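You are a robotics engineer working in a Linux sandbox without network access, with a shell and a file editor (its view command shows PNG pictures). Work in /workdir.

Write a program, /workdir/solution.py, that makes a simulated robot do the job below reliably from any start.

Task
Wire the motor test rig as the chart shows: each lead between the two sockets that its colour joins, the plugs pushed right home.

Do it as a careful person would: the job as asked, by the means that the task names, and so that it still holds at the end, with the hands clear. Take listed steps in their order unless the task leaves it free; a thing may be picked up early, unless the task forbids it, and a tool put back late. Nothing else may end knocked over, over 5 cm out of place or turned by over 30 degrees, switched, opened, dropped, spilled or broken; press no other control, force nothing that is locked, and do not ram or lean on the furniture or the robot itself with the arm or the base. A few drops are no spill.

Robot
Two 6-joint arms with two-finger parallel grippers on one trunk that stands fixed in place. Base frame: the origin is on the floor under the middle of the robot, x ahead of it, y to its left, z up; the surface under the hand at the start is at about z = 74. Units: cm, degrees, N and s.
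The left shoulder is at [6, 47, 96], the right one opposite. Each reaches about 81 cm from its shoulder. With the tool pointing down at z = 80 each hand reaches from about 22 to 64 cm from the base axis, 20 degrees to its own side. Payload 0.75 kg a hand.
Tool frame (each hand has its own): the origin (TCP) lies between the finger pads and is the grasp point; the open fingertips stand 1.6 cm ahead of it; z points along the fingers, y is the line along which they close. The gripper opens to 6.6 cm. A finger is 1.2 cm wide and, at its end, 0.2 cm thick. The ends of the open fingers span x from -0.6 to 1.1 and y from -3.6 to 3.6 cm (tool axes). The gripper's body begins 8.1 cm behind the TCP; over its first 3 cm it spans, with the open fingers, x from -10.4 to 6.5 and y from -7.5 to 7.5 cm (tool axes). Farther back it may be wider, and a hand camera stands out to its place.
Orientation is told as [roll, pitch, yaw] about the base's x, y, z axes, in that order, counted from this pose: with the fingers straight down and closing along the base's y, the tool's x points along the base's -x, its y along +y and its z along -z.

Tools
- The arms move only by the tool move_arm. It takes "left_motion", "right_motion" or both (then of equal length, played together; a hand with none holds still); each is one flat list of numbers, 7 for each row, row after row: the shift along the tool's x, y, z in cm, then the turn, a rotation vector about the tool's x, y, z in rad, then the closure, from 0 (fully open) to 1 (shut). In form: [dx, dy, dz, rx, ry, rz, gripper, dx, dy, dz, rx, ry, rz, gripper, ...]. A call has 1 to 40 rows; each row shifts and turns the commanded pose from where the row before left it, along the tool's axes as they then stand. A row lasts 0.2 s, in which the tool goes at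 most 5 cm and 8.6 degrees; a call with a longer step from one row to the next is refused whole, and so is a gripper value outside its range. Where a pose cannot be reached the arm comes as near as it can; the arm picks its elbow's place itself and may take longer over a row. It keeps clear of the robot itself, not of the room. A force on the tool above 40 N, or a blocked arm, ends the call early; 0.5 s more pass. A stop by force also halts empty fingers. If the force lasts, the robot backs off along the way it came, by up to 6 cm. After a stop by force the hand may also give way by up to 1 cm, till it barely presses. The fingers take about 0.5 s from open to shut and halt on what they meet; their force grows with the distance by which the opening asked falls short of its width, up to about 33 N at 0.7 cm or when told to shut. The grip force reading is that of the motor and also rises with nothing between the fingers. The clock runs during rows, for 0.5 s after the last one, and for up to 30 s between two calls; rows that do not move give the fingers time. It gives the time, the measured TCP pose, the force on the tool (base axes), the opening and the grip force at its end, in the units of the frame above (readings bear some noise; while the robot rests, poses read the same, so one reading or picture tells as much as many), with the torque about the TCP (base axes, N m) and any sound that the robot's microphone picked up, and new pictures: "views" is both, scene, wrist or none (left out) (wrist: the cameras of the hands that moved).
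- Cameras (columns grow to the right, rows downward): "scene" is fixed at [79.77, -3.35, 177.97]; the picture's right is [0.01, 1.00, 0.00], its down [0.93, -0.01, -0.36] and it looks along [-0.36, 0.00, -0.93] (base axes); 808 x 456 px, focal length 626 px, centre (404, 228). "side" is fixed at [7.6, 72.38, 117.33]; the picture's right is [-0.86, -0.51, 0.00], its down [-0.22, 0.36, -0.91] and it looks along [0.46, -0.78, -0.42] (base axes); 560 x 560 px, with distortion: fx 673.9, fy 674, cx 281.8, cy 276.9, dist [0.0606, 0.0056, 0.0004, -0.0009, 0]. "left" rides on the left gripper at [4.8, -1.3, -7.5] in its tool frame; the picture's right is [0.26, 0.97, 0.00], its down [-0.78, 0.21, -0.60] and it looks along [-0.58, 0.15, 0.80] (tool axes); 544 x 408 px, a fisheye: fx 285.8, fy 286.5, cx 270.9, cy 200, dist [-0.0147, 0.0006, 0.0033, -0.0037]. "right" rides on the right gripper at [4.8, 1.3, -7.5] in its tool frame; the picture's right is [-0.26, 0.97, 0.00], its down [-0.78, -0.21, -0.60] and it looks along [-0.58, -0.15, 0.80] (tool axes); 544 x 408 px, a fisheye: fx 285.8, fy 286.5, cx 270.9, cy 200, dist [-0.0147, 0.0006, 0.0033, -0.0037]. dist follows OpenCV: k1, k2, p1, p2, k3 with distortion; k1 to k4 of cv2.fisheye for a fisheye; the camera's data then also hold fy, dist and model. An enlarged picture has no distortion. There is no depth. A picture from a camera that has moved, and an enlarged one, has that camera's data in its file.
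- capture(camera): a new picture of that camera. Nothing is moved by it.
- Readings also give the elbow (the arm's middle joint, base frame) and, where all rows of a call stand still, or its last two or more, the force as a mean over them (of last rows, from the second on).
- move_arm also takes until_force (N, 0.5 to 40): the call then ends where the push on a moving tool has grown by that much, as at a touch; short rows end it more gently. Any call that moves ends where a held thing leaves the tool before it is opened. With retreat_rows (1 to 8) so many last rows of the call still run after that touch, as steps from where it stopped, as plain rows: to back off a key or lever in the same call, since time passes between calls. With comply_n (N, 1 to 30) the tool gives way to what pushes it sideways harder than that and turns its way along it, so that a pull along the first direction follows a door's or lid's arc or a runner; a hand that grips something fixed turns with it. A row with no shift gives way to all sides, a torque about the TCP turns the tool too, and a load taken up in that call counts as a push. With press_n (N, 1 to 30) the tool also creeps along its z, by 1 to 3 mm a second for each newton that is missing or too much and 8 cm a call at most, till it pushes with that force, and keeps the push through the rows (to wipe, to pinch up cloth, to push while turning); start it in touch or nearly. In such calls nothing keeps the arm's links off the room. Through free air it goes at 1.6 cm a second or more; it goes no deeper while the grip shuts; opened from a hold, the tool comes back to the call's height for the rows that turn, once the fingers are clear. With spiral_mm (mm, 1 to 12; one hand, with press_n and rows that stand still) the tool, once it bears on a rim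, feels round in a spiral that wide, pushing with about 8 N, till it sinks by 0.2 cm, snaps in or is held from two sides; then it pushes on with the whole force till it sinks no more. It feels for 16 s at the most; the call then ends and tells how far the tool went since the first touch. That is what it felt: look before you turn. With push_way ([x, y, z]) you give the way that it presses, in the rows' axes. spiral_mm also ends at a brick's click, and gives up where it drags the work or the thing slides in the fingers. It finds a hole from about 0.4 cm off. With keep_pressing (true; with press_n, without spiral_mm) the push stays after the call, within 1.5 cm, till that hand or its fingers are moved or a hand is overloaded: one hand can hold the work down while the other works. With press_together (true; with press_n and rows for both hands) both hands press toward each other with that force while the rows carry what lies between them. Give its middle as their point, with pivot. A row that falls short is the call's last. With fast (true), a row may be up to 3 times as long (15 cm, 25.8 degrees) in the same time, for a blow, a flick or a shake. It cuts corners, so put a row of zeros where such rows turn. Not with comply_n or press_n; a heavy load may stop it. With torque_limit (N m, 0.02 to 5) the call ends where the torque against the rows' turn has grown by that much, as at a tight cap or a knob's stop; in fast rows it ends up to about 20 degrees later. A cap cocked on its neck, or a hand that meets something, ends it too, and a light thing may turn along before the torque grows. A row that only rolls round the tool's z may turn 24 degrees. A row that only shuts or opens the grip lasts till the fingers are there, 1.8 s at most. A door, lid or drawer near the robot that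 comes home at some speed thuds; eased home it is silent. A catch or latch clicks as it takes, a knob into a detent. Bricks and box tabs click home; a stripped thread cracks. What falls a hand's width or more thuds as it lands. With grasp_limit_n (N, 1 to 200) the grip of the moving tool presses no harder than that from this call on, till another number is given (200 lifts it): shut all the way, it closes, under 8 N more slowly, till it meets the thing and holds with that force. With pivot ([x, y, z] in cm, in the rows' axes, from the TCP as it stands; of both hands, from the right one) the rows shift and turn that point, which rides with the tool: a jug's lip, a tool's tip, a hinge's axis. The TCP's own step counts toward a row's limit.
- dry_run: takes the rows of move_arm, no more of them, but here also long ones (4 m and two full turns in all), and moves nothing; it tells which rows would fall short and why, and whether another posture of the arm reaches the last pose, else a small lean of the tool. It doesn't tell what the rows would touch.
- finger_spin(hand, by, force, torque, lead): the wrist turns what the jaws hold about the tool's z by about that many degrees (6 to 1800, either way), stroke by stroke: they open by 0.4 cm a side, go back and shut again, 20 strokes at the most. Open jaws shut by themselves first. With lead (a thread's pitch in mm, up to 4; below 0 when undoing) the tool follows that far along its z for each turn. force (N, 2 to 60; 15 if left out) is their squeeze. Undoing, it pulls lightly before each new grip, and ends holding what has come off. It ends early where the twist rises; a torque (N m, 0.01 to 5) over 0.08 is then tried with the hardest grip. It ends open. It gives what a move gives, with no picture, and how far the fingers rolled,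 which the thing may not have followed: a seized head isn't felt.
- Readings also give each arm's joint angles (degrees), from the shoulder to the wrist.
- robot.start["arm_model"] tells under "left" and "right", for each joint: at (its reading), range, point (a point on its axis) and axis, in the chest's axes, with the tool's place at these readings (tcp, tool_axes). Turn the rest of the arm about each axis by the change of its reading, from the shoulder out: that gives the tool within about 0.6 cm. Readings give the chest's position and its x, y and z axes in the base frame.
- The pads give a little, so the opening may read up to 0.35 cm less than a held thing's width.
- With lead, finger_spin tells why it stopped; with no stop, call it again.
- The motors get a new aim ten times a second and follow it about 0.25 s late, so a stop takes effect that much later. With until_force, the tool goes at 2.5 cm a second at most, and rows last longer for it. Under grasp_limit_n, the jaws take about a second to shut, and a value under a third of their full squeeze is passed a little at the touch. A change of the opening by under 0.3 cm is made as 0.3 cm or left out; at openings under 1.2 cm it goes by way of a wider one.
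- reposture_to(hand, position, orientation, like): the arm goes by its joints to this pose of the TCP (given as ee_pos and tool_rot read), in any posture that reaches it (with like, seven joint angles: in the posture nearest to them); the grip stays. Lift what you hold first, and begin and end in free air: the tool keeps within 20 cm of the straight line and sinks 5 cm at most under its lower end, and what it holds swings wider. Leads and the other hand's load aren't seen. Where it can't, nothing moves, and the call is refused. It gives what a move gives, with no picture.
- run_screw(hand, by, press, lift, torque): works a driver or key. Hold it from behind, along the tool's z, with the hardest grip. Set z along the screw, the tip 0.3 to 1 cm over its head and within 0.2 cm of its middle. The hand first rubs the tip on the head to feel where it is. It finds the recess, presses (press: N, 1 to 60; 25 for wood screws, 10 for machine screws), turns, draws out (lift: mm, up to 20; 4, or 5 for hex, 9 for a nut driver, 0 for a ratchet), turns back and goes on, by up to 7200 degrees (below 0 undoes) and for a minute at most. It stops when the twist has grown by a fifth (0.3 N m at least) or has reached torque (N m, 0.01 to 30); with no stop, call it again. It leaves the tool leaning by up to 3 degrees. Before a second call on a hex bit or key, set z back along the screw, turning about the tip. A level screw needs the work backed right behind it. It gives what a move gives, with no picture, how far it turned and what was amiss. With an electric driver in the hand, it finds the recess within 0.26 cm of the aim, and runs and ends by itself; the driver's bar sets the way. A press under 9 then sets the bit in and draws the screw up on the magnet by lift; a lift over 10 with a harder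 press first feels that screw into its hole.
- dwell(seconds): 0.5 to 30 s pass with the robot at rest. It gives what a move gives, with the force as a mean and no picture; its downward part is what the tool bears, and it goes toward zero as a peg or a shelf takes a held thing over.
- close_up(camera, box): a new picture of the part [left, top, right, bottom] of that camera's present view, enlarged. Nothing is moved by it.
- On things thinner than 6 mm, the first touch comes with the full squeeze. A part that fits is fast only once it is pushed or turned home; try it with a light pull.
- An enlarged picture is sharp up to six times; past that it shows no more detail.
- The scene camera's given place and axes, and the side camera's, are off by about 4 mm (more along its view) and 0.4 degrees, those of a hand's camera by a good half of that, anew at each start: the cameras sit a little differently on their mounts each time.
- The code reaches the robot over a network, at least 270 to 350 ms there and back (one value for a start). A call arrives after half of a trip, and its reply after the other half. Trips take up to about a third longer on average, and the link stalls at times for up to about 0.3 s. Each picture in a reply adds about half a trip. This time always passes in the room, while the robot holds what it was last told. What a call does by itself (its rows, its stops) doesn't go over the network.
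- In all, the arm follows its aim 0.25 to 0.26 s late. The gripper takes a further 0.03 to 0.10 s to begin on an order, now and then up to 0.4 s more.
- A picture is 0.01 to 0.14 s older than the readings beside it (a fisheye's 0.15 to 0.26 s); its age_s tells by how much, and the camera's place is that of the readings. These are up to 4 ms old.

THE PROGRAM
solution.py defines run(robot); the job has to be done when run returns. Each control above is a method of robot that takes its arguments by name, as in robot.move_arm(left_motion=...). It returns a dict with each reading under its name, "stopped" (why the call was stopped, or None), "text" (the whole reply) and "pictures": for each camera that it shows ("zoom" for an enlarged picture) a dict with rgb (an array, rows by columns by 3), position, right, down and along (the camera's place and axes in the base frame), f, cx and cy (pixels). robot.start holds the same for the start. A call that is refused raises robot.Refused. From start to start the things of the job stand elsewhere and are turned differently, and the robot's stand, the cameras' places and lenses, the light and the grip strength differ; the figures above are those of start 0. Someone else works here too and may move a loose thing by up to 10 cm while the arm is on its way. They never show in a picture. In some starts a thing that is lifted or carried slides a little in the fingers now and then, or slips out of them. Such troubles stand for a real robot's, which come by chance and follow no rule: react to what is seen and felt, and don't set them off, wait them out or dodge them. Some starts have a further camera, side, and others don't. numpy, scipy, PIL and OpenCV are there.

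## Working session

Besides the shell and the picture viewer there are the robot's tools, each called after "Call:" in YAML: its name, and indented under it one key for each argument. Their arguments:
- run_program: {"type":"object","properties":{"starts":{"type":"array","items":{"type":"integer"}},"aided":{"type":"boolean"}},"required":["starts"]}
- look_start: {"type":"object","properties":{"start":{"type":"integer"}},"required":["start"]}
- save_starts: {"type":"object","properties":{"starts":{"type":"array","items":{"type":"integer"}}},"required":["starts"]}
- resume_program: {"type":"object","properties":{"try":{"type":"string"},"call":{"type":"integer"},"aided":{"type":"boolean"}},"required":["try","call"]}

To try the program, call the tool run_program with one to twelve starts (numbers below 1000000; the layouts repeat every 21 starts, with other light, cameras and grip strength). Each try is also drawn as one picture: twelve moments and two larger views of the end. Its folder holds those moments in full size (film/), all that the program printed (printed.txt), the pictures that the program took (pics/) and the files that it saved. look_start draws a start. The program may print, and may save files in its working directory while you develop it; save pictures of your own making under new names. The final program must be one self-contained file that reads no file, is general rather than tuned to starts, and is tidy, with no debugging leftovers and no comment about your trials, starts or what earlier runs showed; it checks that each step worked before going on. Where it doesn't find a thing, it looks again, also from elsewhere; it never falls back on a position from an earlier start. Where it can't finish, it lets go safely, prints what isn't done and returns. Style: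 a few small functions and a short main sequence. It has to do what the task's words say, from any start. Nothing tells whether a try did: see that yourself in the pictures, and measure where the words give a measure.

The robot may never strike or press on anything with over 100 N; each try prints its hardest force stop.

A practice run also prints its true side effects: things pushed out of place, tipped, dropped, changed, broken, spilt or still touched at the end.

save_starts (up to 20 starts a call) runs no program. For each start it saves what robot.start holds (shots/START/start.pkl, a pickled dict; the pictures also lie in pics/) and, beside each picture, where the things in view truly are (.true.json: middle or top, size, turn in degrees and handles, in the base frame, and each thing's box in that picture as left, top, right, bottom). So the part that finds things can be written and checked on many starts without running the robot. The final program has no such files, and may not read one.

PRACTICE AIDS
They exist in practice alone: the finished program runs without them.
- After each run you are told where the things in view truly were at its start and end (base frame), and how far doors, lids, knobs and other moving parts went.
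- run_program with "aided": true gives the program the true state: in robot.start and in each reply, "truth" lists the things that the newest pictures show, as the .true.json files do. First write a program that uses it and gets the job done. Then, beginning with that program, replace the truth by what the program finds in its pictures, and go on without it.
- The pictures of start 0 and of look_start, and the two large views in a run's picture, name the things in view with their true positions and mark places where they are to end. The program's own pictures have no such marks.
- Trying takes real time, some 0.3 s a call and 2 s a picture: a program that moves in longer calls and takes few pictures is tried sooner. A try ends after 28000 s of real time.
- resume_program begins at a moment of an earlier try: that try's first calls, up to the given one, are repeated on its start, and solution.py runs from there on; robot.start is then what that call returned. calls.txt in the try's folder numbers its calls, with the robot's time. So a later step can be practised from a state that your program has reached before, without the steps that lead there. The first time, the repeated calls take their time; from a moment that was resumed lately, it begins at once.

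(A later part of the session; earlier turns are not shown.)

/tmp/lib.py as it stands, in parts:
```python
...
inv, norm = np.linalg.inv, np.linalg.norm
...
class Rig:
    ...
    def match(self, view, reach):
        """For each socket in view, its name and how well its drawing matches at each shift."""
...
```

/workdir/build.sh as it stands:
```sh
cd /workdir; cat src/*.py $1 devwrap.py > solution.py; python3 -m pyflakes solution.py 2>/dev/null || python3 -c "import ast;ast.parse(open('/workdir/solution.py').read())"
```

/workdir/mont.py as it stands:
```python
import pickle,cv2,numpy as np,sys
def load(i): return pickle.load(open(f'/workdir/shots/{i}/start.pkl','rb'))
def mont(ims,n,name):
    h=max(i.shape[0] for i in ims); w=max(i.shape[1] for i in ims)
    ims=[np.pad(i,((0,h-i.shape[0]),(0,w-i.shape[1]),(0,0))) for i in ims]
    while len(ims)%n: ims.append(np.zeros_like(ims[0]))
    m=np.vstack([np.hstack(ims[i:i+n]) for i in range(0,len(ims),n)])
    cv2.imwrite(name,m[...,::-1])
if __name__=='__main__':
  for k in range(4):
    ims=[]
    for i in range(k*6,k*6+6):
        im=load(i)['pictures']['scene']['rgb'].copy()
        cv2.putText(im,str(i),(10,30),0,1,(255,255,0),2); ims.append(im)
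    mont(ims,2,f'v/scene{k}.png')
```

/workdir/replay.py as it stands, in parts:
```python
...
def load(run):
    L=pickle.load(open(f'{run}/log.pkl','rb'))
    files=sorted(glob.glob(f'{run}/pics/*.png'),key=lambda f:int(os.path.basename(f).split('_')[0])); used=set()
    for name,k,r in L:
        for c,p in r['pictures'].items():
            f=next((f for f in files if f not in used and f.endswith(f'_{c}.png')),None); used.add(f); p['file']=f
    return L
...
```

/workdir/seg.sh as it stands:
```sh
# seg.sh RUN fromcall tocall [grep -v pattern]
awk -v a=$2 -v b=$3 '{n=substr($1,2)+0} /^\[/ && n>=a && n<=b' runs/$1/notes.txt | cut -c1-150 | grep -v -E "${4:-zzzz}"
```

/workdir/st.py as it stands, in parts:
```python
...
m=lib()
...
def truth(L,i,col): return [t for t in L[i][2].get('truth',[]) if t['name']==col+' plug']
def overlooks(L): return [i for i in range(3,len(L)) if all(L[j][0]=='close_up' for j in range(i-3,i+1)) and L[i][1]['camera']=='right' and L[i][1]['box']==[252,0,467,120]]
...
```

```bash
cd /workdir && sh build.sh; ls runs | tail -12; sh seg.sh 038_start102 120 330 'settle|bear'; cat trk2.py wayp.py st.py
```

```text
037_start98
037_start99
038_start101
038_start102
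038_start103
038_start104
038_start105
038_start108
038_start109
038_start114
038_start118
038_start94
[122] near 1.08 0.77 [45.94 10.78 74.67] [-0.02  0.06  0.06] [-0.64 -0.49 12.21]
[127] grip 1.09 [ 0.14 -0.33 -0.05] T[46.2, 9.9, 75.0]/72
[139] inspect 1.13 [0.87 0.82 0.72] [32.87  1.73 75.12] [-12.77  13.86] T[32.5, 2.0, 74.9]/74
[139]   crossed [32.91  1.73 75.13] -12.22 14.73
[139] MOVE METER A right (31.4,2.1,74.7)@-12 [ -0.   0. -80.] 1.27 (29.2,8.9,74.5)@-60 turn
[144] near 1.13 0.8 [31.4   2.02 74.71] [-0.02 -0.04 -0.  ] [ 0.7  -0.28  6.51]
[153] grip 1.08 [-0.09 -0.64  0.09] T[32.2, 1.4, 74.8]/76
[160] turned 1.13 [0.05 0.18 0.2 ] [-0.62  0.67 -1.5 ] T[29.6, 8.2, 75.2]/99
[161] regrip 1.04 T[29.4, 8.4, 74.9]/77
[165] held 0.62 1.03 [ 0.02  0.03 -0.  ] [-2.17 -7.93 -0.19] T[29.4, 8.0, 78.2]/76
[165] seat METER A 1.53 80.0
[167] held 0.61 1.04 [0.11 0.1  0.05] [-2.1  -9.84 -0.44] T[53.9, -15.0, 88.0]/7
[172] held 0.71 1.03 [0.24 0.1  0.01] [ -0.94 -15.2   -0.54] T[53.7, -15.6, 80.8]/4
[172] way 0.58 [-0.4  -0.17  0.  ] [ 0.19  0.04 -0.11] T[53.7, -15.6, 80.8]/4
[176] SETBACK the plug has turned in the fingers
[184] cord METER A 0 0
[184] plugs yellow 0.54[53.9 -8.5 78.7] 0.48[53.8 -2.5 78.7] 0.45[55.   1.2 78.7]
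[190] inspect 0.42 [0.45 0.41 0.47] [ 51.42 -11.97  78.93] [49.04 30.57] T[51.6, -12.8, 77.2]/41
[196] inspect 0.26 [0.51 0.   0.67] [ 51.56 -12.78  78.  ] [62.67 35.49] T[51.6, -12.8, 77.2]/41
[203] inspect 0.51 [0.42 0.47 0.46] [53.17 -1.33 79.46] [122.58  26.73] T[44.6, -4.4, 79.3]/0
[209] inspect 0.29 [0.35 0.39 0.  ] [54.98  0.16 78.49] [-119.4     0.22] T[44.6, -4.4, 79.3]/0
[216] inspect 0.64 [0.35 0.31 0.34] [ 56.81 -22.25  78.5 ] [ 99.91 -11.84] T[51.6, -12.8, 77.2]/41
[223] inspect 0.5 [0.35 0.32 0.35] [60.76  4.21 74.76] [165.06  12.04] T[44.6, -4.4, 79.3]/0
[229] inspect 0.33 [0.34 0.46 0.02] [60.07  4.31 74.95] [174.54  -4.29] T[44.6, -4.4, 79.3]/0
[235] inspect 0.44 [0.34 0.34 0.39] [42.55  3.37 74.65] [-97.75  16.71] T[44.6, -4.4, 79.3]/0
[241] inspect 0.34 [0.39 0.32 0.47] [55.42  4.32 74.74] [9.3  7.06] T[44.6, -4.4, 79.3]/0
[241] SETBACK no plug is in sight
[246] cord METER A 0 0
[246] plugs yellow 0.53[53.9 -8.5 78.7] 0.49[53.8 -2.5 78.7] 0.46[55.1  1.2 78.7]
[252] inspect 0.38 [0.45 0.42 0.25] [ 52.95 -10.29  79.73] [103.37  31.44] T[51.6, -12.8, 77.2]/41
[258] inspect 0.25 [0.46 0.53 0.63] [ 51.55 -12.8   77.97] [63.12 36.17] T[51.6, -12.8, 77.2]/41
[265] inspect 0.52 [0.37 0.43 0.51] [53.21 -1.43 79.41] [122.58  26.06] T[44.6, -4.4, 79.3]/0
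[271] inspect 0.29 [0.39 0.38 0.  ] [55.16  1.21 78.45] [-95.64  -7.74] T[44.6, -4.4, 79.3]/0
[278] inspect 0.65 [0.36 0.3  0.34] [ 56.8  -22.21  78.5 ] [ 99.94 -15.  ] T[51.6, -12.8, 77.2]/41
[285] inspect 0.49 [0.33 0.36 0.34] [60.87  4.16 74.77] [161.79  14.84] T[44.6, -4.4, 79.3]/0
[291] inspect 0.44 [0.34 0.33 0.37] [42.57  3.39 74.64] [-99.6   19.96] T[44.6, -4.4, 79.3]/0
[297] inspect 0.33 [0.34 0.39 0.  ] [60.11  4.34 74.93] [174.95  -3.19] T[44.6, -4.4, 79.3]/0
[303] inspect 0.36 [0.34 0.3  0.43] [55.9   4.3  74.64] [13.29 18.1 ] T[44.6, -4.4, 79.3]/0
[303] SETBACK no plug is in sight
[308] cord METER A 0 0
[308] plugs yellow 0.51[53.9 -8.5 78.7] 0.48[53.6 -3.5 78.7] 0.45[55.   0.5 78.7]
[314] inspect 0.38 [0.42 0.38 0.42] [53.44 -8.72 79.48] [-143.04   46.72] T[51.6, -12.8, 77.2]/41
[320] inspect 0.25 [0.48 0.   0.63] [ 51.57 -12.76  78.01] [63.23 35.5 ] T[51.6, -12.8, 77.2]/41
[327] inspect 0.49 [0.36 0.44 0.45] [53.23 -1.36 79.42] [122.58  25.8 ] T[44.6, -4.4, 79.3]/0
from st import *
L=pickle.load(open('runs/'+sys.argv[1]+'/log.pkl','rb')); prev=None
for i in range(int(sys.argv[3]),int(sys.argv[4])+1):
    t=sorted((tuple(x['centre']),x['tilt']) for x in truth(L,i,sys.argv[2]))
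    P=np.array([a for a,_ in t])
    if len(t) and (prev is None or P.shape!=prev.shape or min(abs(P-prev).max(),abs(P[::-1]-prev).max())>1.5): print(i,*[f"{a}/{b}" for a,b in t]); prev=P
from st import *
ims=[]
for spec in sys.argv[2:]:
    run,c=spec.split(':'); L=load('runs/'+run); k=max(j for j in range(int(c)+1) if L[j][0]=='close_up')
    im=cv2.resize(cv2.imread(L[k][2]['pictures']['zoom']['file'])[...,::-1],(400,400),interpolation=cv2.INTER_AREA); cv2.putText(im,f'{run[9:]}:{k}',(3,15),0,.5,(255,0,255),2); ims.append(im)
mont(ims,int(sys.argv[1]),'v/m.png')
from replay import *
from mont import mont
m=lib()
class Dummy: start={}
def state(L,i):
    r,A=pickle.loads(L[i][2]['_state']); arms=[m.Arm.__new__(m.Arm) for a in A]
    j=max(k for k in range(i+1) if 'left_ee_pos' in L[k][2])
    for arm,a in zip(arms,A): arm.__dict__.update(a); arm.take_in(L[j][2])
    rig=m.Rig(r['T'],arms); rig.__dict__.update(r); return rig
def view(L,i):
    rig=state(L,i); arm=rig.arms[L[i][1]['camera']=='right']
    class R:
        def close_up(s,**k): return fill(L[i][2])
    arm.robot=R(); return rig,arm,arm.look((0,0,1,1))
def draw(v,Ts,col=((255,255,255),(0,255,255))):
    im=v.rgb.copy()
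    for T,c in zip(Ts,col):
        p,n=m.outline(v,T,[m.BODY,m.PIN,m.TAIL])
        for q in v.pixels(m.apply(T,p)): cv2.circle(im,tuple(np.int32(q*8)),4,c,-1,shift=3)
    return im
def truth(L,i,col): return [t for t in L[i][2].get('truth',[]) if t['name']==col+' plug']
def overlooks(L): return [i for i in range(3,len(L)) if all(L[j][0]=='close_up' for j in range(i-3,i+1)) and L[i][1]['camera']=='right' and L[i][1]['box']==[252,0,467,120]]
def scene_at(L,i):
    rig=state(L,i); rig.__dict__.setdefault('mishaps',[]); it=iter(range(i-3,i+1))
    class R:
        def close_up(s,**k): return fill(L[next(it)][2])
    for a in rig.arms: a.robot=R(); a.park=lambda:None
    return rig,m.overlook(rig)
```

```bash
cd /workdir && python3 trk2.py 038_start102 yellow 160 190; python3 - <<'E'
from st import *
L=load('runs/038_start102')
for i in range(165,185):
    n,k,r=L[i]
    if n=='move_arm':
        s='right' if 'right_motion' in k else 'left'
        print(i,s,len(k[s+'_motion'])//7,k[s+'_motion'][-1],{a:b for a,b in k.items() if 'motion' not in a},r[s+'_ee_pos'],r[s+'_tool_rot'],r[s+'_gripper_width'],r['stopped'])
    else: print(i,n,k)
E
python3 wayp.py 4 038_start102:167 038_start102:172 038_start102:184 038_start102:186 038_start102:188 038_start102:190 038_start102:192 038_start102:196
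```

```text
160 (29.6, 8.2, 75.2)/99 (44.6, -4.4, 79.3)/0
164 (29.4, 8.1, 78.2)/76 (44.6, -4.4, 79.3)/0
166 (44.6, -4.4, 79.3)/0 (53.9, -15.0, 88.0)/7
168 (44.6, -4.4, 79.3)/0 (53.5, -15.7, 83.2)/5
169 (44.6, -4.4, 79.3)/0 (53.2, -15.9, 80.8)/4
178 (44.6, -4.4, 79.3)/0 (51.6, -12.8, 77.2)/41
165 close_up {'camera': 'right', 'box': [171, 40, 371, 240]}
166 right 28 1.0 {} [53.71, -15.24, 89.71] [-0.6, -42.8, 78.6] 1.04 None
167 close_up {'camera': 'right', 'box': [171, 40, 371, 240]}
168 right 6 1.0 {} [53.29, -15.86, 84.93] [-2.3, -40.9, 79.0] 1.03 None
169 right 4 1.0 {} [52.95, -15.96, 82.52] [-0.5, -39.6, 78.1] 1.03 None
170 right 1 1.0 {} [53.4, -15.76, 82.53] [-0.6, -39.8, 77.9] 1.03 None
171 right 12 1.0 {'press_n': 4, 'push_way': [0.6417522535673924, 0.028978081662664797, 0.7663643492649722]} [53.48, -15.69, 82.52] [-0.8, -39.9, 78.1] 1.03 None
172 close_up {'camera': 'right', 'box': [171, 40, 371, 240]}
173 right 1 1.0 {} [53.48, -15.68, 82.53] [-0.8, -40.0, 78.2] 1.03 None
174 right 2 1.0 {} [53.27, -15.68, 82.51] [-0.1, -39.9, 78.6] 1.03 None
175 right 2 1.0 {} [53.09, -15.66, 82.5] [0.2, -39.9, 78.8] 1.03 None
176 right 2 1.0 {} [52.39, -15.76, 82.52] [2.7, -38.6, 77.5] 1.03 None
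177 right 2 1.0 {} [52.37, -15.75, 82.43] [2.7, -38.2, 77.4] 1.03 None
178 right 2 0.6212121212121212 {} [52.37, -15.75, 82.43] [2.6, -38.2, 77.5] 2.53 None
179 right 5 0.6212121212121212 {} [52.1, -18.78, 85.93] [2.8, -38.4, 77.2] 2.53 None
180 right 19 0.0 {} [33.45, -25.58, 117.26] [0.2, -21.2, 12.7] 6.6 None
181 close_up {'camera': 'left', 'box': [75, 0, 290, 120]}
182 close_up {'camera': 'left', 'box': [252, 0, 467, 120]}
183 close_up {'camera': 'right', 'box': [75, 0, 290, 120]}
184 close_up {'camera': 'right', 'box': [252, 0, 467, 120]}
```

View /workdir/v/m.png

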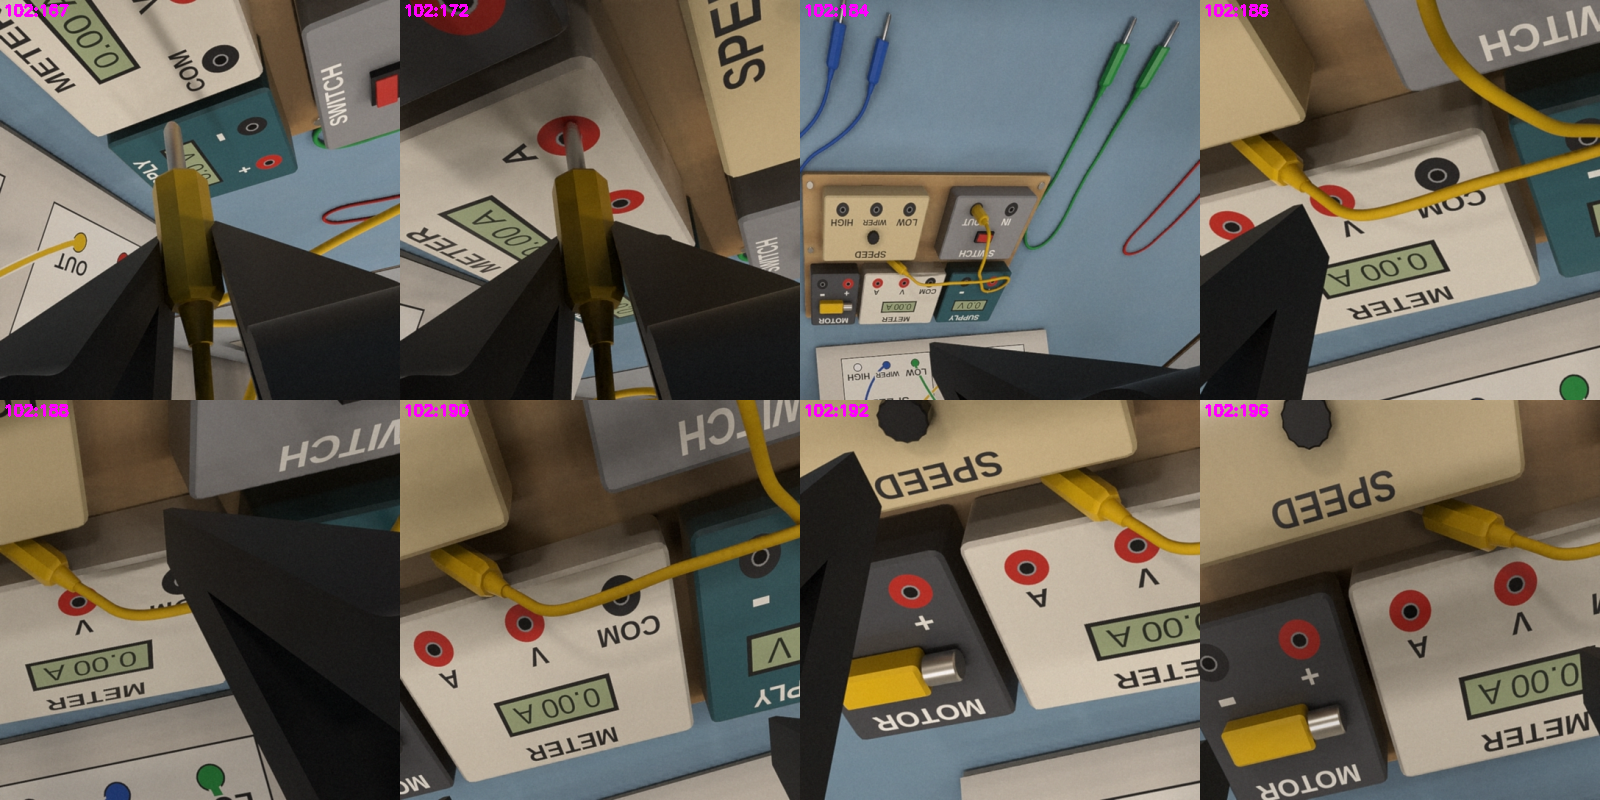

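```bash
cd /workdir && sh seg.sh 038_start108 500 700 'settle'; python3 trk2.py 038_start108 black 560 700
```

```text
[511] spiral [ 0.02  0.06 -0.99] [-2.2 -1.9  1.5] T[54.0, 2.9, 79.8]/2
[512]   bear 14 [54.12  2.16 77.13] [-1.4  0.2  9.2] False T[54.0, 2.9, 79.8]/2
[513]   bear 20 [54.04  2.09 76.8 ] [ 7.9  6.3 13.8] False T[54.0, 2.8, 79.5]/1
[523] regrasp 0 1.02 [ 0.06  0.02 -1.1 ] T[54.0, 2.8, 79.5]/1
[524]   bear 14 [54.08  2.05 77.05] [-0.2  0.3  5. ] False T[54.0, 2.8, 79.5]/1
[525]   bear 21 [54.04  2.08 77.  ] [ 9.6  8.7 14.6] False T[54.0, 2.7, 79.5]/1
[526]   bear 26 [54.04  2.06 76.95] [ 2.2  2.  23.6] False T[54.0, 2.7, 79.5]/1
[527]   bear 29 [54.04  2.07 76.91] [ 3.4  2.1 28.3] False T[54.0, 2.7, 79.4]/2
[538] gap SUPPLY_- black 0.65 0.21 [54.04  2.04 78.14] [0.02 0.03 0.22] [-0.38  0.08  0.  ] 0.23 T[54.0, 2.8, 79.5]/1
[539] regrasp 0 1.02 [-0.05  0.01 -1.07] T[54.0, 2.8, 79.5]/0
[540]   bear 14 [54.    2.07 77.07] [1.4 0.8 5.5] False T[54.0, 2.8, 79.5]/0
[541]   bear 21 [54.02  2.07 77.04] [ 2.   1.5 15.5] False T[54.0, 2.8, 79.5]/1
[542]   bear 26 [54.03  2.04 76.95] [-4.4 -4.2 23.4] False T[54.0, 2.7, 79.4]/1
[543]   bear 29 [54.02  2.04 76.91] [10.1  8.1 29.3] False T[54.0, 2.7, 79.4]/1
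[544]   bear 31 [54.03  2.03 76.91] [-0.1  0.8 31.1] False T[54.0, 2.7, 79.4]/2
[545]   bear 33 [54.03  2.07 76.9 ] [ 2.5  0.2 30.8] False T[54.0, 2.7, 79.4]/1
[557] gap SUPPLY_- black 0.62 0.15 [54.04  2.04 78.14] [ 0.01 -0.05  0.27] [-0.39  0.12  0.  ] 0.27 T[54.0, 2.8, 79.5]/0
[558] regrasp 0 1.02 [-0.02 -0.08 -1.27] T[54.0, 2.8, 79.5]/1
[559]   bear 14 [54.02  2.   76.87] [3.  2.1 8.7] False T[54.0, 2.8, 79.5]/1
[560]   bear 21 [54.    1.99 76.81] [-2.6 -1.7 15. ] False T[54.0, 2.8, 79.5]/1
[561]   bear 26 [53.93  1.92 76.73] [-0.4  0.4 23.8] False T[54.0, 2.7, 79.4]/1
[562]   bear 29 [53.89  1.86 76.62] [ 3.   2.4 25.7] False T[54.0, 2.7, 79.4]/2
[563]   bear 31 [53.87  1.81 76.32] [ 3.5  3.6 28. ] False T[54.0, 2.7, 79.4]/2
[572] gap SUPPLY_- black 0.65 0.2 [54.04  2.04 78.14] [0.02 0.   0.25] [0.76 0.09 0.  ] 0.25 T[54.0, 2.8, 79.5]/0
[573] regrasp 0 1.02 [-0.03  0.07 -0.94] T[54.0, 2.8, 79.6]/0
[574]   bear -10 [54.16  2.22 77.51] [  1.7  -0.3 -11. ] False T[54.1, 2.8, 79.9]/2
[575]   bear -16 [54.22  2.35 77.74] [  3.    0.4 -13.5] False T[54.1, 2.9, 80.1]/4
[576]   bear -21 [55.13  2.81 79.08] [ 13.1  11.2 -14.3] False T[54.9, 3.2, 81.5]/9
[577] PULLED -4.37 1.02 T[56.0, 3.3, 84.9]/6
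[577] SETBACK the plug stops short of home
[590] cord SUPPLY - 0 0
[590] plugs black 1.06[ 58.6 -22.5  74.6] 0.52[ 54.8 -21.   74.6] 0.40[ 56.9 -25.3  74.6]
[596] inspect 0.58 [0.67 0.7  0.  ] [ 58.64 -22.45  75.19] [158.23  16.69] T[59.2, -21.9, 74.8]/80
[603] inspect 0.58 [0.46 0.31 0.29] [54.06  2.27 78.2 ] [112.41  31.59] T[44.6, 0.6, 79.3]/0
[610] inspect 0.48 [0.42 0.72 0.64] [ 58.25 -22.08  75.82] [144.33   8.59] T[59.2, -21.9, 74.8]/80
[616] inspect 0.37 [0.43 0.   0.44] [ 59.49 -22.72  74.63] [155.14  42.76] T[59.2, -21.9, 74.8]/80
[622] inspect 0.5 [0.25 0.29 0.26] [ 52.74 -13.14  77.89] [ 6.58 11.7 ] T[54.0, -14.2, 79.3]/0
[628] inspect 0.48 [0.24 0.25 0.34] [ 52.4  -17.96  76.72] [ 81.58 -15.  ] T[54.0, -17.8, 79.3]/0
[634] inspect 0.52 [0.26 0.3  0.25] [ 52.67 -13.09  77.9 ] [7.35 8.37] T[54.0, -14.2, 79.3]/0
[640] inspect 0.38 [0.43 0.87 0.03] [ 58.9  -22.6   74.29] [161.55   2.63] T[59.2, -21.9, 74.8]/80
[646] inspect 0.37 [0.32 0.31 0.27] [ 59.68 -13.44  77.5 ] [162.88   2.25] T[54.0, -14.2, 79.3]/0
[646] SETBACK no plug is in sight
[651] cord SUPPLY - 0 0
[651] plugs black 1.05[ 58.6 -22.5  74.6] 0.55[ 54.9 -21.   74.6] 0.41[ 57.1 -25.5  74.6]
[657] inspect 0.58 [0.68 0.72 0.  ] [ 58.64 -22.45  75.05] [158.68  12.82] T[59.2, -21.9, 74.8]/80
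[664] inspect 0.56 [0.39 0.56 0.33] [54.33  2.08 77.89] [144.66  30.98] T[44.6, 0.6, 79.3]/0
[671] inspect 0.59 [0.38 0.68 0.61] [ 58.38 -22.11  75.34] [153.15   0.52] T[59.2, -21.9, 74.8]/80
[677] inspect 0.4 [0.49 0.   0.63] [ 59.36 -22.61  74.81] [152.72  41.72] T[59.2, -21.9, 74.8]/80
[683] inspect 0.49 [0.34 0.29 0.26] [ 52.82 -13.15  77.67] [ 8.41 14.88] T[54.0, -14.2, 79.3]/0
[689] inspect 0.48 [0.22 0.33 0.33] [ 52.38 -17.85  76.8 ] [ 80.93 -13.81] T[54.0, -17.8, 79.3]/0
[695] inspect 0.55 [0.27 0.29 0.24] [ 52.78 -13.07  77.77] [6.93 8.83] T[54.0, -14.2, 79.3]/0
560 (54.0, -17.8, 79.3)/0 (54.0, 2.8, 79.5)/1
576 (54.0, -17.8, 79.3)/0 (54.9, 3.2, 81.5)/9
577 (54.0, -17.8, 79.3)/0 (56.0, 3.3, 84.9)/6
579 (54.0, -17.8, 79.3)/0 (54.2, -0.2, 86.2)/7
580 (35.9, -26.3, 78.9)/98 (54.0, -17.8, 79.3)/0
581 (35.2, -26.9, 75.7)/100 (54.0, -17.8, 79.3)/0
585 (38.2, -27.0, 74.9)/74 (54.0, -17.8, 79.3)/0
586 (54.0, -17.8, 79.3)/0 (59.2, -21.9, 74.8)/80
```

```bash
cd /workdir && grep -n -E "GONE|DONE|SETBACK|MOVE|AGAIN" runs/038_start118/notes.txt | cut -c1-150; cat t_stand.py; cat t_s1.py
```

```text
9:[42] MOVE SWITCH OUT left (32.9,11.9,74.5)@28 [ -0.   0. -50.] 1.52 None take
30:[93] DONE SWITCH OUT T[44.6, 0.6, 79.3]/1
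35:[106] MOVE METER A left (33.3,16.7,74.5)@-29 [-180.    0.  100.] 0.73 (31.4,0.6,74.5)@0 lay out
43:[128] MOVE METER A right (31.2,0.0,74.6)@21 [ -0.   0. -80.] 1.5 (32.6,8.1,74.5)@-75 turn
71:[192] DONE METER A T[54.0, -10.0, 79.3]/1
76:[205] MOVE MOTOR + right (32.1,-20.2,74.5)@38 [ -0.   0. -65.] 0.63 (36.0,-31.0,74.5)@90 turn
102:[265] DONE MOTOR + T[54.0, -14.2, 79.3]/1
107:[278] MOVE SPEED WIPER right (35.0,-17.8,74.8)@41 [ -0.   0. -50.] 1.52 None take
132:[328] DONE SPEED WIPER T[44.6, -11.6, 79.3]/1
137:[341] MOVE MOTOR - right (46.0,-34.2,74.6)@-34 [ -0.   0. -50.] 1.39 None take
161:[389] DONE MOTOR - T[54.0, -17.8, 79.3]/1
166:[402] MOVE SUPPLY - right (47.2,-34.5,74.9)@43 [ -0.   0. -80.] 1.53 (47.6,-40.0,74.5)@75 turn
192:[465] DONE SUPPLY - T[54.0, 2.8, 79.3]/1
197:[478] MOVE METER COM left (45.3,10.1,75.5)@-43 [ 18.   0. -95.] 0.95 (34.5,-2.8,74.5)@15 lay out
205:[498] MOVE METER COM right (34.2,-2.6,74.4)@19 [  -0.    0. -125.] 0.87 (36.4,-16.0,74.5)@105 turn
231:[562] DONE METER COM T[54.0, -2.4, 79.3]/1
236:[575] MOVE SPEED LOW left (51.1,13.7,74.7)@-83 [ -0.   0. -80.] 0.72 (52.4,19.4,74.5)@-150 turn
264:[638] DONE SPEED LOW T[44.6, -7.6, 79.3]/1
269:[651] MOVE SUPPLY + left (49.8,30.5,74.7)@38 [  -0.    0. -110.] 1.53 (46.9,23.5,74.5)@45 turn
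293:[713] DONE SUPPLY + T[54.0, 6.8, 79.3]/0
298:[726] MOVE SWITCH IN left (51.1,25.8,74.5)@-58 [ -0.   0. -80.] 1.34 (44.6,29.1,74.5)@-75 turn
322:[786] DONE SWITCH IN T[44.6, 5.0, 79.3]/1
323:[793] GONE SUPPLY - 0.43767318
331:[818] MOVE SUPPLY - left (52.4,2.6,76.6)@101 [-162.    0.   70.] -0.48 (31.6,-3.2,74.5)@30 lay out
336:[833] SETBACK the fingers didn't close on the plug alone
338:[841] GONE SUPPLY + 0.0
343:[847] MOVE SUPPLY - left (53.8,2.6,78.0)@-26 [162.   0.  40.] 0.7 (37.4,-1.6,74.5)@-150 lay out
347:[853] SETBACK the arm fell short
353:[870] MOVE SUPPLY - right (53.8,2.5,78.0)@9 [162.   0.  40.] 0.67 (31.9,1.7,74.5)@-45 lay out
357:[877] SETBACK the arm fell short
363:[894] MOVE SUPPLY - right (53.8,2.5,78.0)@123 [-147.    0.   55.] -0.27 (33.4,-0.9,74.5)@-105 lay out
365:[903] SETBACK stopped in row 2 (right hand): the arm was blocked (hand on something outside); the commanded pose is now the measured one
366:[903] AGAIN SWITCH OUT right 1.52 (44.4,0.4,78.2)@-180 T[44.6, 0.6, 79.3]/1
373:[916] AGAIN METER A right -0.01 (53.8,-10.3,78.2)@-180 T[54.0, -10.0, 79.3]/0
374:[916] AGAIN MOTOR + right 0.28 (53.8,-14.5,78.2)@-180 T[54.0, -14.2, 79.3]/1
381:[931] AGAIN SPEED WIPER right 1.52 (44.4,-11.8,78.2)@-180 T[44.6, -11.6, 79.3]/1
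388:[945] AGAIN MOTOR - right 1.43 (53.8,-18.1,78.2)@-180 T[54.0, -17.8, 79.3]/1
395:[960] AGAIN METER COM left 1.02 (53.8,-2.7,78.2)@-180 T[54.0, -2.4, 79.3]/0
402:[983] AGAIN SPEED LOW right 1.53 (44.4,-7.8,78.2)@-180 T[44.6, -7.6, 79.3]/0
409:[998] AGAIN SWITCH IN left 1.53 (44.4,4.8,78.2)@-180 T[44.6, 5.0, 79.3]/1
420:[1025] MOVE SUPPLY + left (45.5,11.8,74.5)@151 [180.   0.  85.] 1.52 (45.0,26.2,74.5)@-90 lay out
428:[1046] MOVE SUPPLY + left (44.9,25.9,74.5)@-95 [ -0.   0. -50.] 1.52 None take
452:[1095] DONE SUPPLY + T[54.0, 6.8, 79.3]/0
464:[1160] SETBACK no plug is in sight
476:[1223] SETBACK no plug is in sight
487:[1279] SETBACK no plug is in sight
499:[1340] SETBACK no plug is in sight
511:[1401] SETBACK no plug is in sight
521:[1444] SETBACK no hand can get at the plug
533:[1507] SETBACK no plug is in sight
546:[1570] SETBACK no hand can get at the plug
from st import *
import collections
for run in sys.argv[1:]:
    L=load('runs/'+run)
    idx=[i for i in range(3,len(L)) if all(L[j][0]=='close_up' for j in range(i-3,i+1)) and L[i][1]['camera']=='right' and L[i][1]['box']==[252,0,467,120]]
    pos,neg=[],[]
    for i in idx[::max(1,len(idx)//8)]:
        rig=state(L,i); vs=[]
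        for j in range(i-3,i+1):
            _,arm,v=view(L,j); vs.append(v)
            arm.lens=None
        for a in (0,1):
            arm=vs[2*a].arm; x,y=m.grid(1,(28,60,-45,45)); table=np.dstack([x,y,0*x+m.TABLE])
            tc=np.median(np.vstack([v.sample(v.rgb,table)[v.sample(np.float32(~m.hidden(v,.3)&~rig.covers(v)[0]),table)>.99] for v in vs[2*a:2*a+2]]),0)
            for v in vs[2*a:2*a+2]: v.arm.table_colour=tc
        mp=m.Map.__new__(m.Map); mp.views=vs
        T={(t['name'],tuple(t['centre'])):t for j in range(i-3,i+1) for t in L[j][2].get('truth',[]) if 'plug' in t['name']}
        for col,names in dict(red=('SUPPLY +','SWITCH IN'),yellow=('SWITCH OUT','METER A'),green=('METER COM','SPEED LOW'),blue=('MOTOR +','SPEED WIPER'),black=('MOTOR -','SUPPLY -')).items():
            for n in names:
                s=mp.stands(col,rig.socket(n))
                there=any(k[0]==col+' plug' and np.linalg.norm(np.array(k[1])-rig.socket(n)-(0,0,1.3))<.8 for k in T)
                (pos if there else neg).append((round(float(s),2),n,i))
    print(run,len(pos),sorted(pos)[:4],'|',sorted(neg)[::-1][:4])
from st import *
import re,glob
T=[];F=[]
for run in sorted(glob.glob('runs/03[3567]_*')):
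    L=pickle.load(open(run+'/log.pkl','rb')); col=None
    for l in open(run+'/notes.txt'):
        w=l.split()
        if len(w)>2 and w[1]=='plugs': col=w[2]
        mm=re.match(r'\[(\d+)\] inspect (\S+) \[(.*?)\] \[(.*?)\]',l)
        if mm:
            p=np.array(mm[4].split(),float); fits=np.array(mm[3].split(),float); s=float(mm[2]); i=int(mm[1])
            tr=[t for j in (i,i-2,i-4) for t in truth(L,j,col)]
            d=min([np.linalg.norm(t['centre']-p) for t in tr],default=9)
            acc=(s>.6 and (fits>.35).sum()>1) or s>.85
            (T if d<1.8 else F).append((s,acc,run[5:],i,p,fits))
        mm=re.match(r'\[(\d+)\] MOVE (.*?) (left|right) \((.*?)\)',l)
        if mm:
            rig=state(L,int(mm[1])); p=np.array(mm[4].split(','),float); gap=rig.edge_near(p)[0]
            if gap<1.5: print(run[5:],round(gap,1),l.strip()[:130])
print('true',len(T),np.percentile([t[0] for t in T],[0,1,2,5,50]))
for t in sorted(T,key=lambda t:t[0])[:10]: print('  T',*t)
for t in sorted(F,key=lambda t:-t[0])[:18]: print('  F',*t)
```

```bash
cd /workdir && cat > t_s3.py <<'E'
from st import *
import re,glob
T=[];F=[]
for run in sorted(glob.glob('runs/03[35678]_*')):
    L=pickle.load(open(run+'/log.pkl','rb')); col=None
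    for l in open(run+'/notes.txt'):
        w=l.split()
        if len(w)>2 and w[1]=='plugs': col=w[2]
        mm=re.match(r'\[(\d+)\] inspect (\S+) \[(.*?)\] \[(.*?)\] \[(.*?)\]',l)
        if mm:
            p=np.array(mm[4].split(),float); fits=np.sort(np.array(mm[3].split(),float))[::-1]; s=float(mm[2]); i=int(mm[1])
            tr=[t for j in (i,i-2,i-4) for t in truth(L,j,col)]
            d=min([np.linalg.norm(t['centre']-p) for t in tr if t['tilt']>8],default=9)
            (T if d<1.8 else F).append((s,*fits,run[5:],i,col,p))
pickle.dump((T,F),open('insp.pkl','wb'))
print(len(T),len(F))
key=lambda t:t[0]+t[1]+t[2]
for t in sorted(T,key=key)[:40]: print('  T',round(key(t),2),*t)
for t in sorted(F,key=key)[::-1][:30]: print('  F',round(key(t),2),*t)
E
python3 t_s3.py; python3 wayp.py 4 038_start108:505 038_start108:538 038_start108:572 038_start108:590 038_start108:592 038_start108:594 038_start108:596 038_start108:589
```

```text
678 284
  T 1.21 0.44 0.44 0.33 0.28 038_start108 1416 black [ 60.   -22.89  73.81]
  T 1.24 0.37 0.5 0.37 0.31 036_start66 136 yellow [35.67 -7.93 73.64]
  T 1.24 0.44 0.45 0.35 0.32 038_start108 123 yellow [35.04 -8.64 73.93]
  T 1.24 0.37 0.44 0.43 0.0 038_start108 616 black [ 59.49 -22.72  74.63]
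  T 1.24 0.4 0.45 0.39 0.0 038_start108 1085 black [ 59.46 -22.67  74.63]
  T 1.36 0.25 0.63 0.48 0.0 038_start102 320 yellow [ 51.57 -12.76  78.01]
  T 1.41 0.25 0.63 0.53 0.46 038_start102 258 yellow [ 51.55 -12.8   77.97]
  T 1.43 0.4 0.58 0.45 0.0 038_start108 1335 black [ 59.35 -22.62  74.75]
  T 1.44 0.26 0.67 0.51 0.0 038_start102 196 yellow [ 51.56 -12.78  78.  ]
  T 1.44 0.43 0.6 0.41 0.4 038_start102 1414 yellow [ 51.47 -12.72  78.07]
  T 1.46 0.37 0.57 0.52 0.0 038_start108 1199 black [ 59.41 -22.69  74.67]
  T 1.47 0.4 0.56 0.51 0.0 038_start108 1390 black [ 59.44 -22.65  74.74]
  T 1.51 0.38 0.62 0.51 0.0 038_start108 1144 black [ 59.36 -22.64  74.86]
  T 1.52 0.4 0.63 0.49 0.0 038_start108 677 black [ 59.36 -22.61  74.81]
  T 1.57 0.38 0.63 0.56 0.33 037_start91 549 green [47.17 33.09 75.48]
  T 1.6 0.34 0.65 0.61 0.0 038_start108 1270 black [ 59.33 -22.64  74.77]
  T 1.61 0.41 0.65 0.55 0.0 038_start108 1461 black [ 59.37 -22.62  74.74]
  T 1.66 0.39 0.78 0.49 0.03 038_start108 1485 black [ 59.   -22.62  74.06]
  T 1.68 0.38 0.87 0.43 0.03 038_start108 640 black [ 58.9  -22.6   74.29]
  T 1.76 0.53 0.64 0.59 0.46 038_start108 1447 black [ 58.25 -22.    75.9 ]
  T 1.76 0.41 0.83 0.52 0.18 038_start108 1231 black [ 58.95 -22.55  74.15]
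  T 1.78 0.57 0.62 0.59 0.0 038_start108 1051 black [ 58.84 -22.52  74.98]
  T 1.8 0.55 0.64 0.61 0.0 038_start108 1242 black [ 59.05 -22.67  74.66]
  T 1.8 0.63 0.61 0.56 0.29 037_start91 674 green [53.75 31.47 74.82]
  T 1.8 0.4 0.9 0.5 0.09 038_start108 1168 black [ 59.   -22.61  74.15]
  T 1.81 0.52 0.7 0.59 0.42 038_start108 1256 black [ 58.21 -22.01  75.78]
  T 1.84 0.48 0.72 0.64 0.42 038_start108 610 black [ 58.25 -22.08  75.82]
  T 1.85 0.57 0.65 0.63 0.0 038_start108 1370 black [ 58.78 -22.53  74.9 ]
  T 1.86 0.56 0.7 0.6 0.0 038_start108 1433 black [ 58.68 -22.44  75.12]
  T 1.87 0.68 0.6 0.59 0.56 038_start104 332 blue [ 52.17 -32.18  75.04]
  T 1.88 0.59 0.68 0.61 0.38 038_start108 671 black [ 58.38 -22.11  75.34]
  T 1.88 0.55 0.68 0.65 0.5 038_start108 1384 black [ 58.25 -21.99  75.83]
  T 1.89 0.55 0.67 0.67 0.44 038_start108 1065 black [ 58.35 -22.06  75.65]
  T 1.9 0.57 0.69 0.64 0.0 038_start108 1179 black [ 58.93 -22.57  74.73]
  T 1.9 0.56 0.68 0.66 0.42 038_start108 1193 black [ 58.37 -22.09  75.59]
  T 1.92 0.57 0.7 0.65 0.0 038_start108 1307 black [ 58.76 -22.5   74.98]
  T 1.94 0.58 0.7 0.66 0.0 038_start108 718 black [ 58.66 -22.46  75.09]
  T 1.94 0.57 0.69 0.68 0.0 038_start108 1116 black [ 58.93 -22.61  74.7 ]
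  T 1.95 0.58 0.7 0.67 0.0 038_start108 596 black [ 58.64 -22.45  75.19]
  T 1.95 0.58 0.69 0.68 0.0 038_start108 1033 black [ 58.8  -22.54  74.83]
  F 2.85 1.14 0.88 0.83 0.78 035_start42 707 red [53.76 16.42 74.37]
  F 2.82 1.16 0.84 0.82 0.8 035_start42 42 yellow [43.08 19.44 74.31]
  F 2.81 1.16 0.86 0.79 0.76 035_start42 650 red [38.75 28.41 74.41]
  F 2.79 1.15 0.82 0.82 0.73 036_start63 653 red [38.76 28.27 74.46]
  F 2.71 1.16 0.8 0.75 0.74 038_start105 604 green [44.66  8.58 74.93]
  F 2.71 1.08 0.82 0.81 0.81 036_start63 282 blue [ 36.61 -23.68  74.94]
  F 2.71 1.16 0.81 0.74 0.72 036_start63 42 yellow [43.12 19.28 74.22]
  F 2.69 1.16 0.8 0.73 0.73 038_start105 42 yellow [43.08 19.45 74.24]
  F 2.62 1.15 0.76 0.71 0.6 036_start63 583 green [45.83  8.85 74.23]
  F 2.36 0.85 0.76 0.75 0.67 033_start22 219 blue [ 54.19 -13.81  80.25]
  F 2.35 0.85 0.76 0.74 0.63 033_start22 176 blue [ 54.22 -13.8   80.21]
  F 2.21 0.74 0.76 0.71 0.69 033_start22 188 blue [ 54.3  -13.73  80.  ]
  F 2.19 0.67 0.79 0.73 0.3 038_start105 737 red [54.14 16.52 74.22]
  F 2.15 0.65 0.81 0.69 0.44 038_start94 618 green [69.31  5.52 77.5 ]
  F 2.11 0.73 0.69 0.69 0.66 033_start22 231 blue [ 54.31 -13.71  80.01]
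  F 1.98 0.61 0.78 0.59 0.52 037_start94 633 green [69.18  5.56 77.49]
  F 1.93 0.66 0.64 0.63 0.61 038_start118 870 black [53.51  2.82 79.8 ]
  F 1.88 0.67 0.61 0.6 0.56 038_start118 894 black [53.55  2.79 79.81]
  F 1.88 0.55 0.73 0.6 0.57 037_start91 525 green [49.75 26.76 73.5 ]
  F 1.85 0.58 0.71 0.56 0.53 038_start118 888 black [53.66  2.73 79.7 ]
  F 1.84 0.62 0.63 0.59 0.52 038_start118 847 black [53.49  2.9  79.78]
  F 1.82 0.4 0.86 0.56 0.39 038_start102 1254 yellow [ 56.88 -22.09  77.5 ]
  F 1.82 0.52 0.69 0.61 0.5 038_start118 1114 black [53.78  2.41 80.43]
  F 1.82 0.39 0.86 0.57 0.4 038_start102 1573 yellow [ 56.88 -22.09  77.5 ]
  F 1.8 0.66 0.58 0.56 0.49 033_start22 225 blue [ 54.8 -13.9  78.5]
  F 1.78 0.66 0.57 0.55 0.47 033_start22 182 blue [ 54.81 -13.88  78.5 ]
  F 1.78 0.41 0.76 0.61 0.58 038_start102 1241 yellow [43.84 -3.73 80.61]
  F 1.77 0.63 0.79 0.35 0.29 037_start94 805 green [69.18  5.66 77.5 ]
  F 1.76 0.4 0.85 0.51 0.34 038_start102 1515 yellow [ 56.88 -22.09  77.5 ]
  F 1.75 0.41 0.84 0.5 0.38 038_start102 1192 yellow [ 56.88 -22.09  77.5 ]
```

View /workdir/v/m.png

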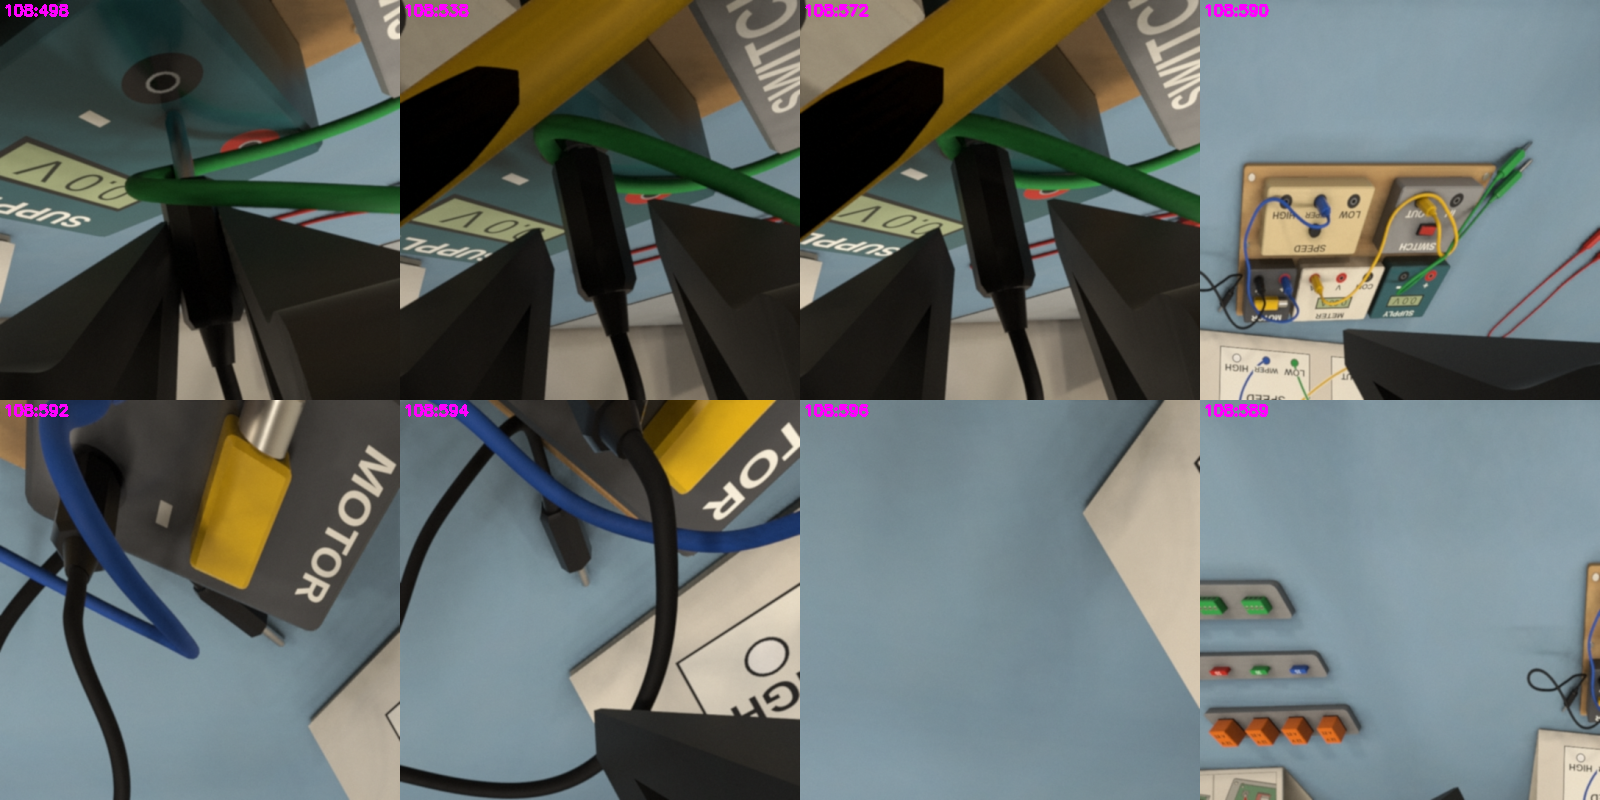

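```bash
cd /workdir && grep -E "MOVE|DONE|cord|SETB" runs/038_start108/notes.txt | head -30 | cut -c1-140; python3 - <<'E'
from st import *
L=load('runs/038_start108')
ov=[i for i in overlooks(L) if i<600]
print(ov)
ims=[]
for i in ov[:8]:
    im=cv2.imread(L[i][2]['pictures']['zoom']['file'])[...,::-1]; ims.append(cv2.resize(im,(520,290)))
mont(ims,3,'v/m.png')
E
```

```text
[36] cord SWITCH OUT 0 0
[42] MOVE SWITCH OUT left (36.8,13.9,74.7)@33 [ -0.   0. -50.] 1.52 None take
[80] DONE SWITCH OUT T[44.6, 0.6, 79.3]/0
[87] cord METER A 0 0
[93] MOVE METER A left (34.5,19.1,74.5)@-27 [ 18.   0. -80.] 1.06 (31.9,-12.7,74.5)@45 lay out
[123] SETBACK the plug didn't stay where it was put
[128] cord METER A 0 0
[134] MOVE METER A right (34.8,-8.6,74.8)@65 [ -0.   0. -80.] 0.98 (36.0,-19.2,74.5)@90 turn
[158] SETBACK the plug lies askew in the fingers
[171] cord METER A 0 0
[177] MOVE METER A right (36.6,-16.3,74.7)@50 [ -0.   0. -80.] 1.4 (36.0,-19.2,74.5)@90 turn
[235] DONE METER A T[54.0, -10.0, 79.3]/0
[242] cord MOTOR + 0 0
[248] MOVE MOTOR + right (51.2,-25.7,74.5)@13 [  -0.    0. -110.] 1.05 (43.6,-25.8,74.5)@-30 turn
[307] DONE MOTOR + T[54.0, -14.2, 79.3]/1
[314] cord SPEED WIPER 0 0
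[320] MOVE SPEED WIPER right (52.1,-29.9,74.5)@75 [ -0.   0. -65.] 0.65 (54.8,-37.0,74.5)@120 turn
[372] DONE SPEED WIPER T[44.6, -11.6, 79.2]/0
[379] cord MOTOR - 2.53 [ 1.52 -1.08  1.59]
[385] MOVE MOTOR - right (47.1,-38.5,74.5)@-35 [ -0.   0. -50.] 0.84 None take
[456] DONE MOTOR - T[54.0, -17.8, 79.3]/0
[463] cord SUPPLY - 0 0
[469] MOVE SUPPLY - right (49.2,-36.2,74.7)@52 [  -0.    0. -110.] 1.2 (54.0,-40.2,74.5)@90 turn
[577] SETBACK the plug stops short of home
[590] cord SUPPLY - 0 0
[646] SETBACK no plug is in sight
[651] cord SUPPLY - 0 0
[707] SETBACK no plug is in sight
[712] cord SUPPLY - 0 0
[725] MOVE SUPPLY - right (54.8,1.4,77.3)@125 [ 33.   0. -95.] 0.88 (34.5,-14.2,74.5)@-15 lay out
[29, 36, 87, 128, 171, 242, 314, 379, 463, 590]
```

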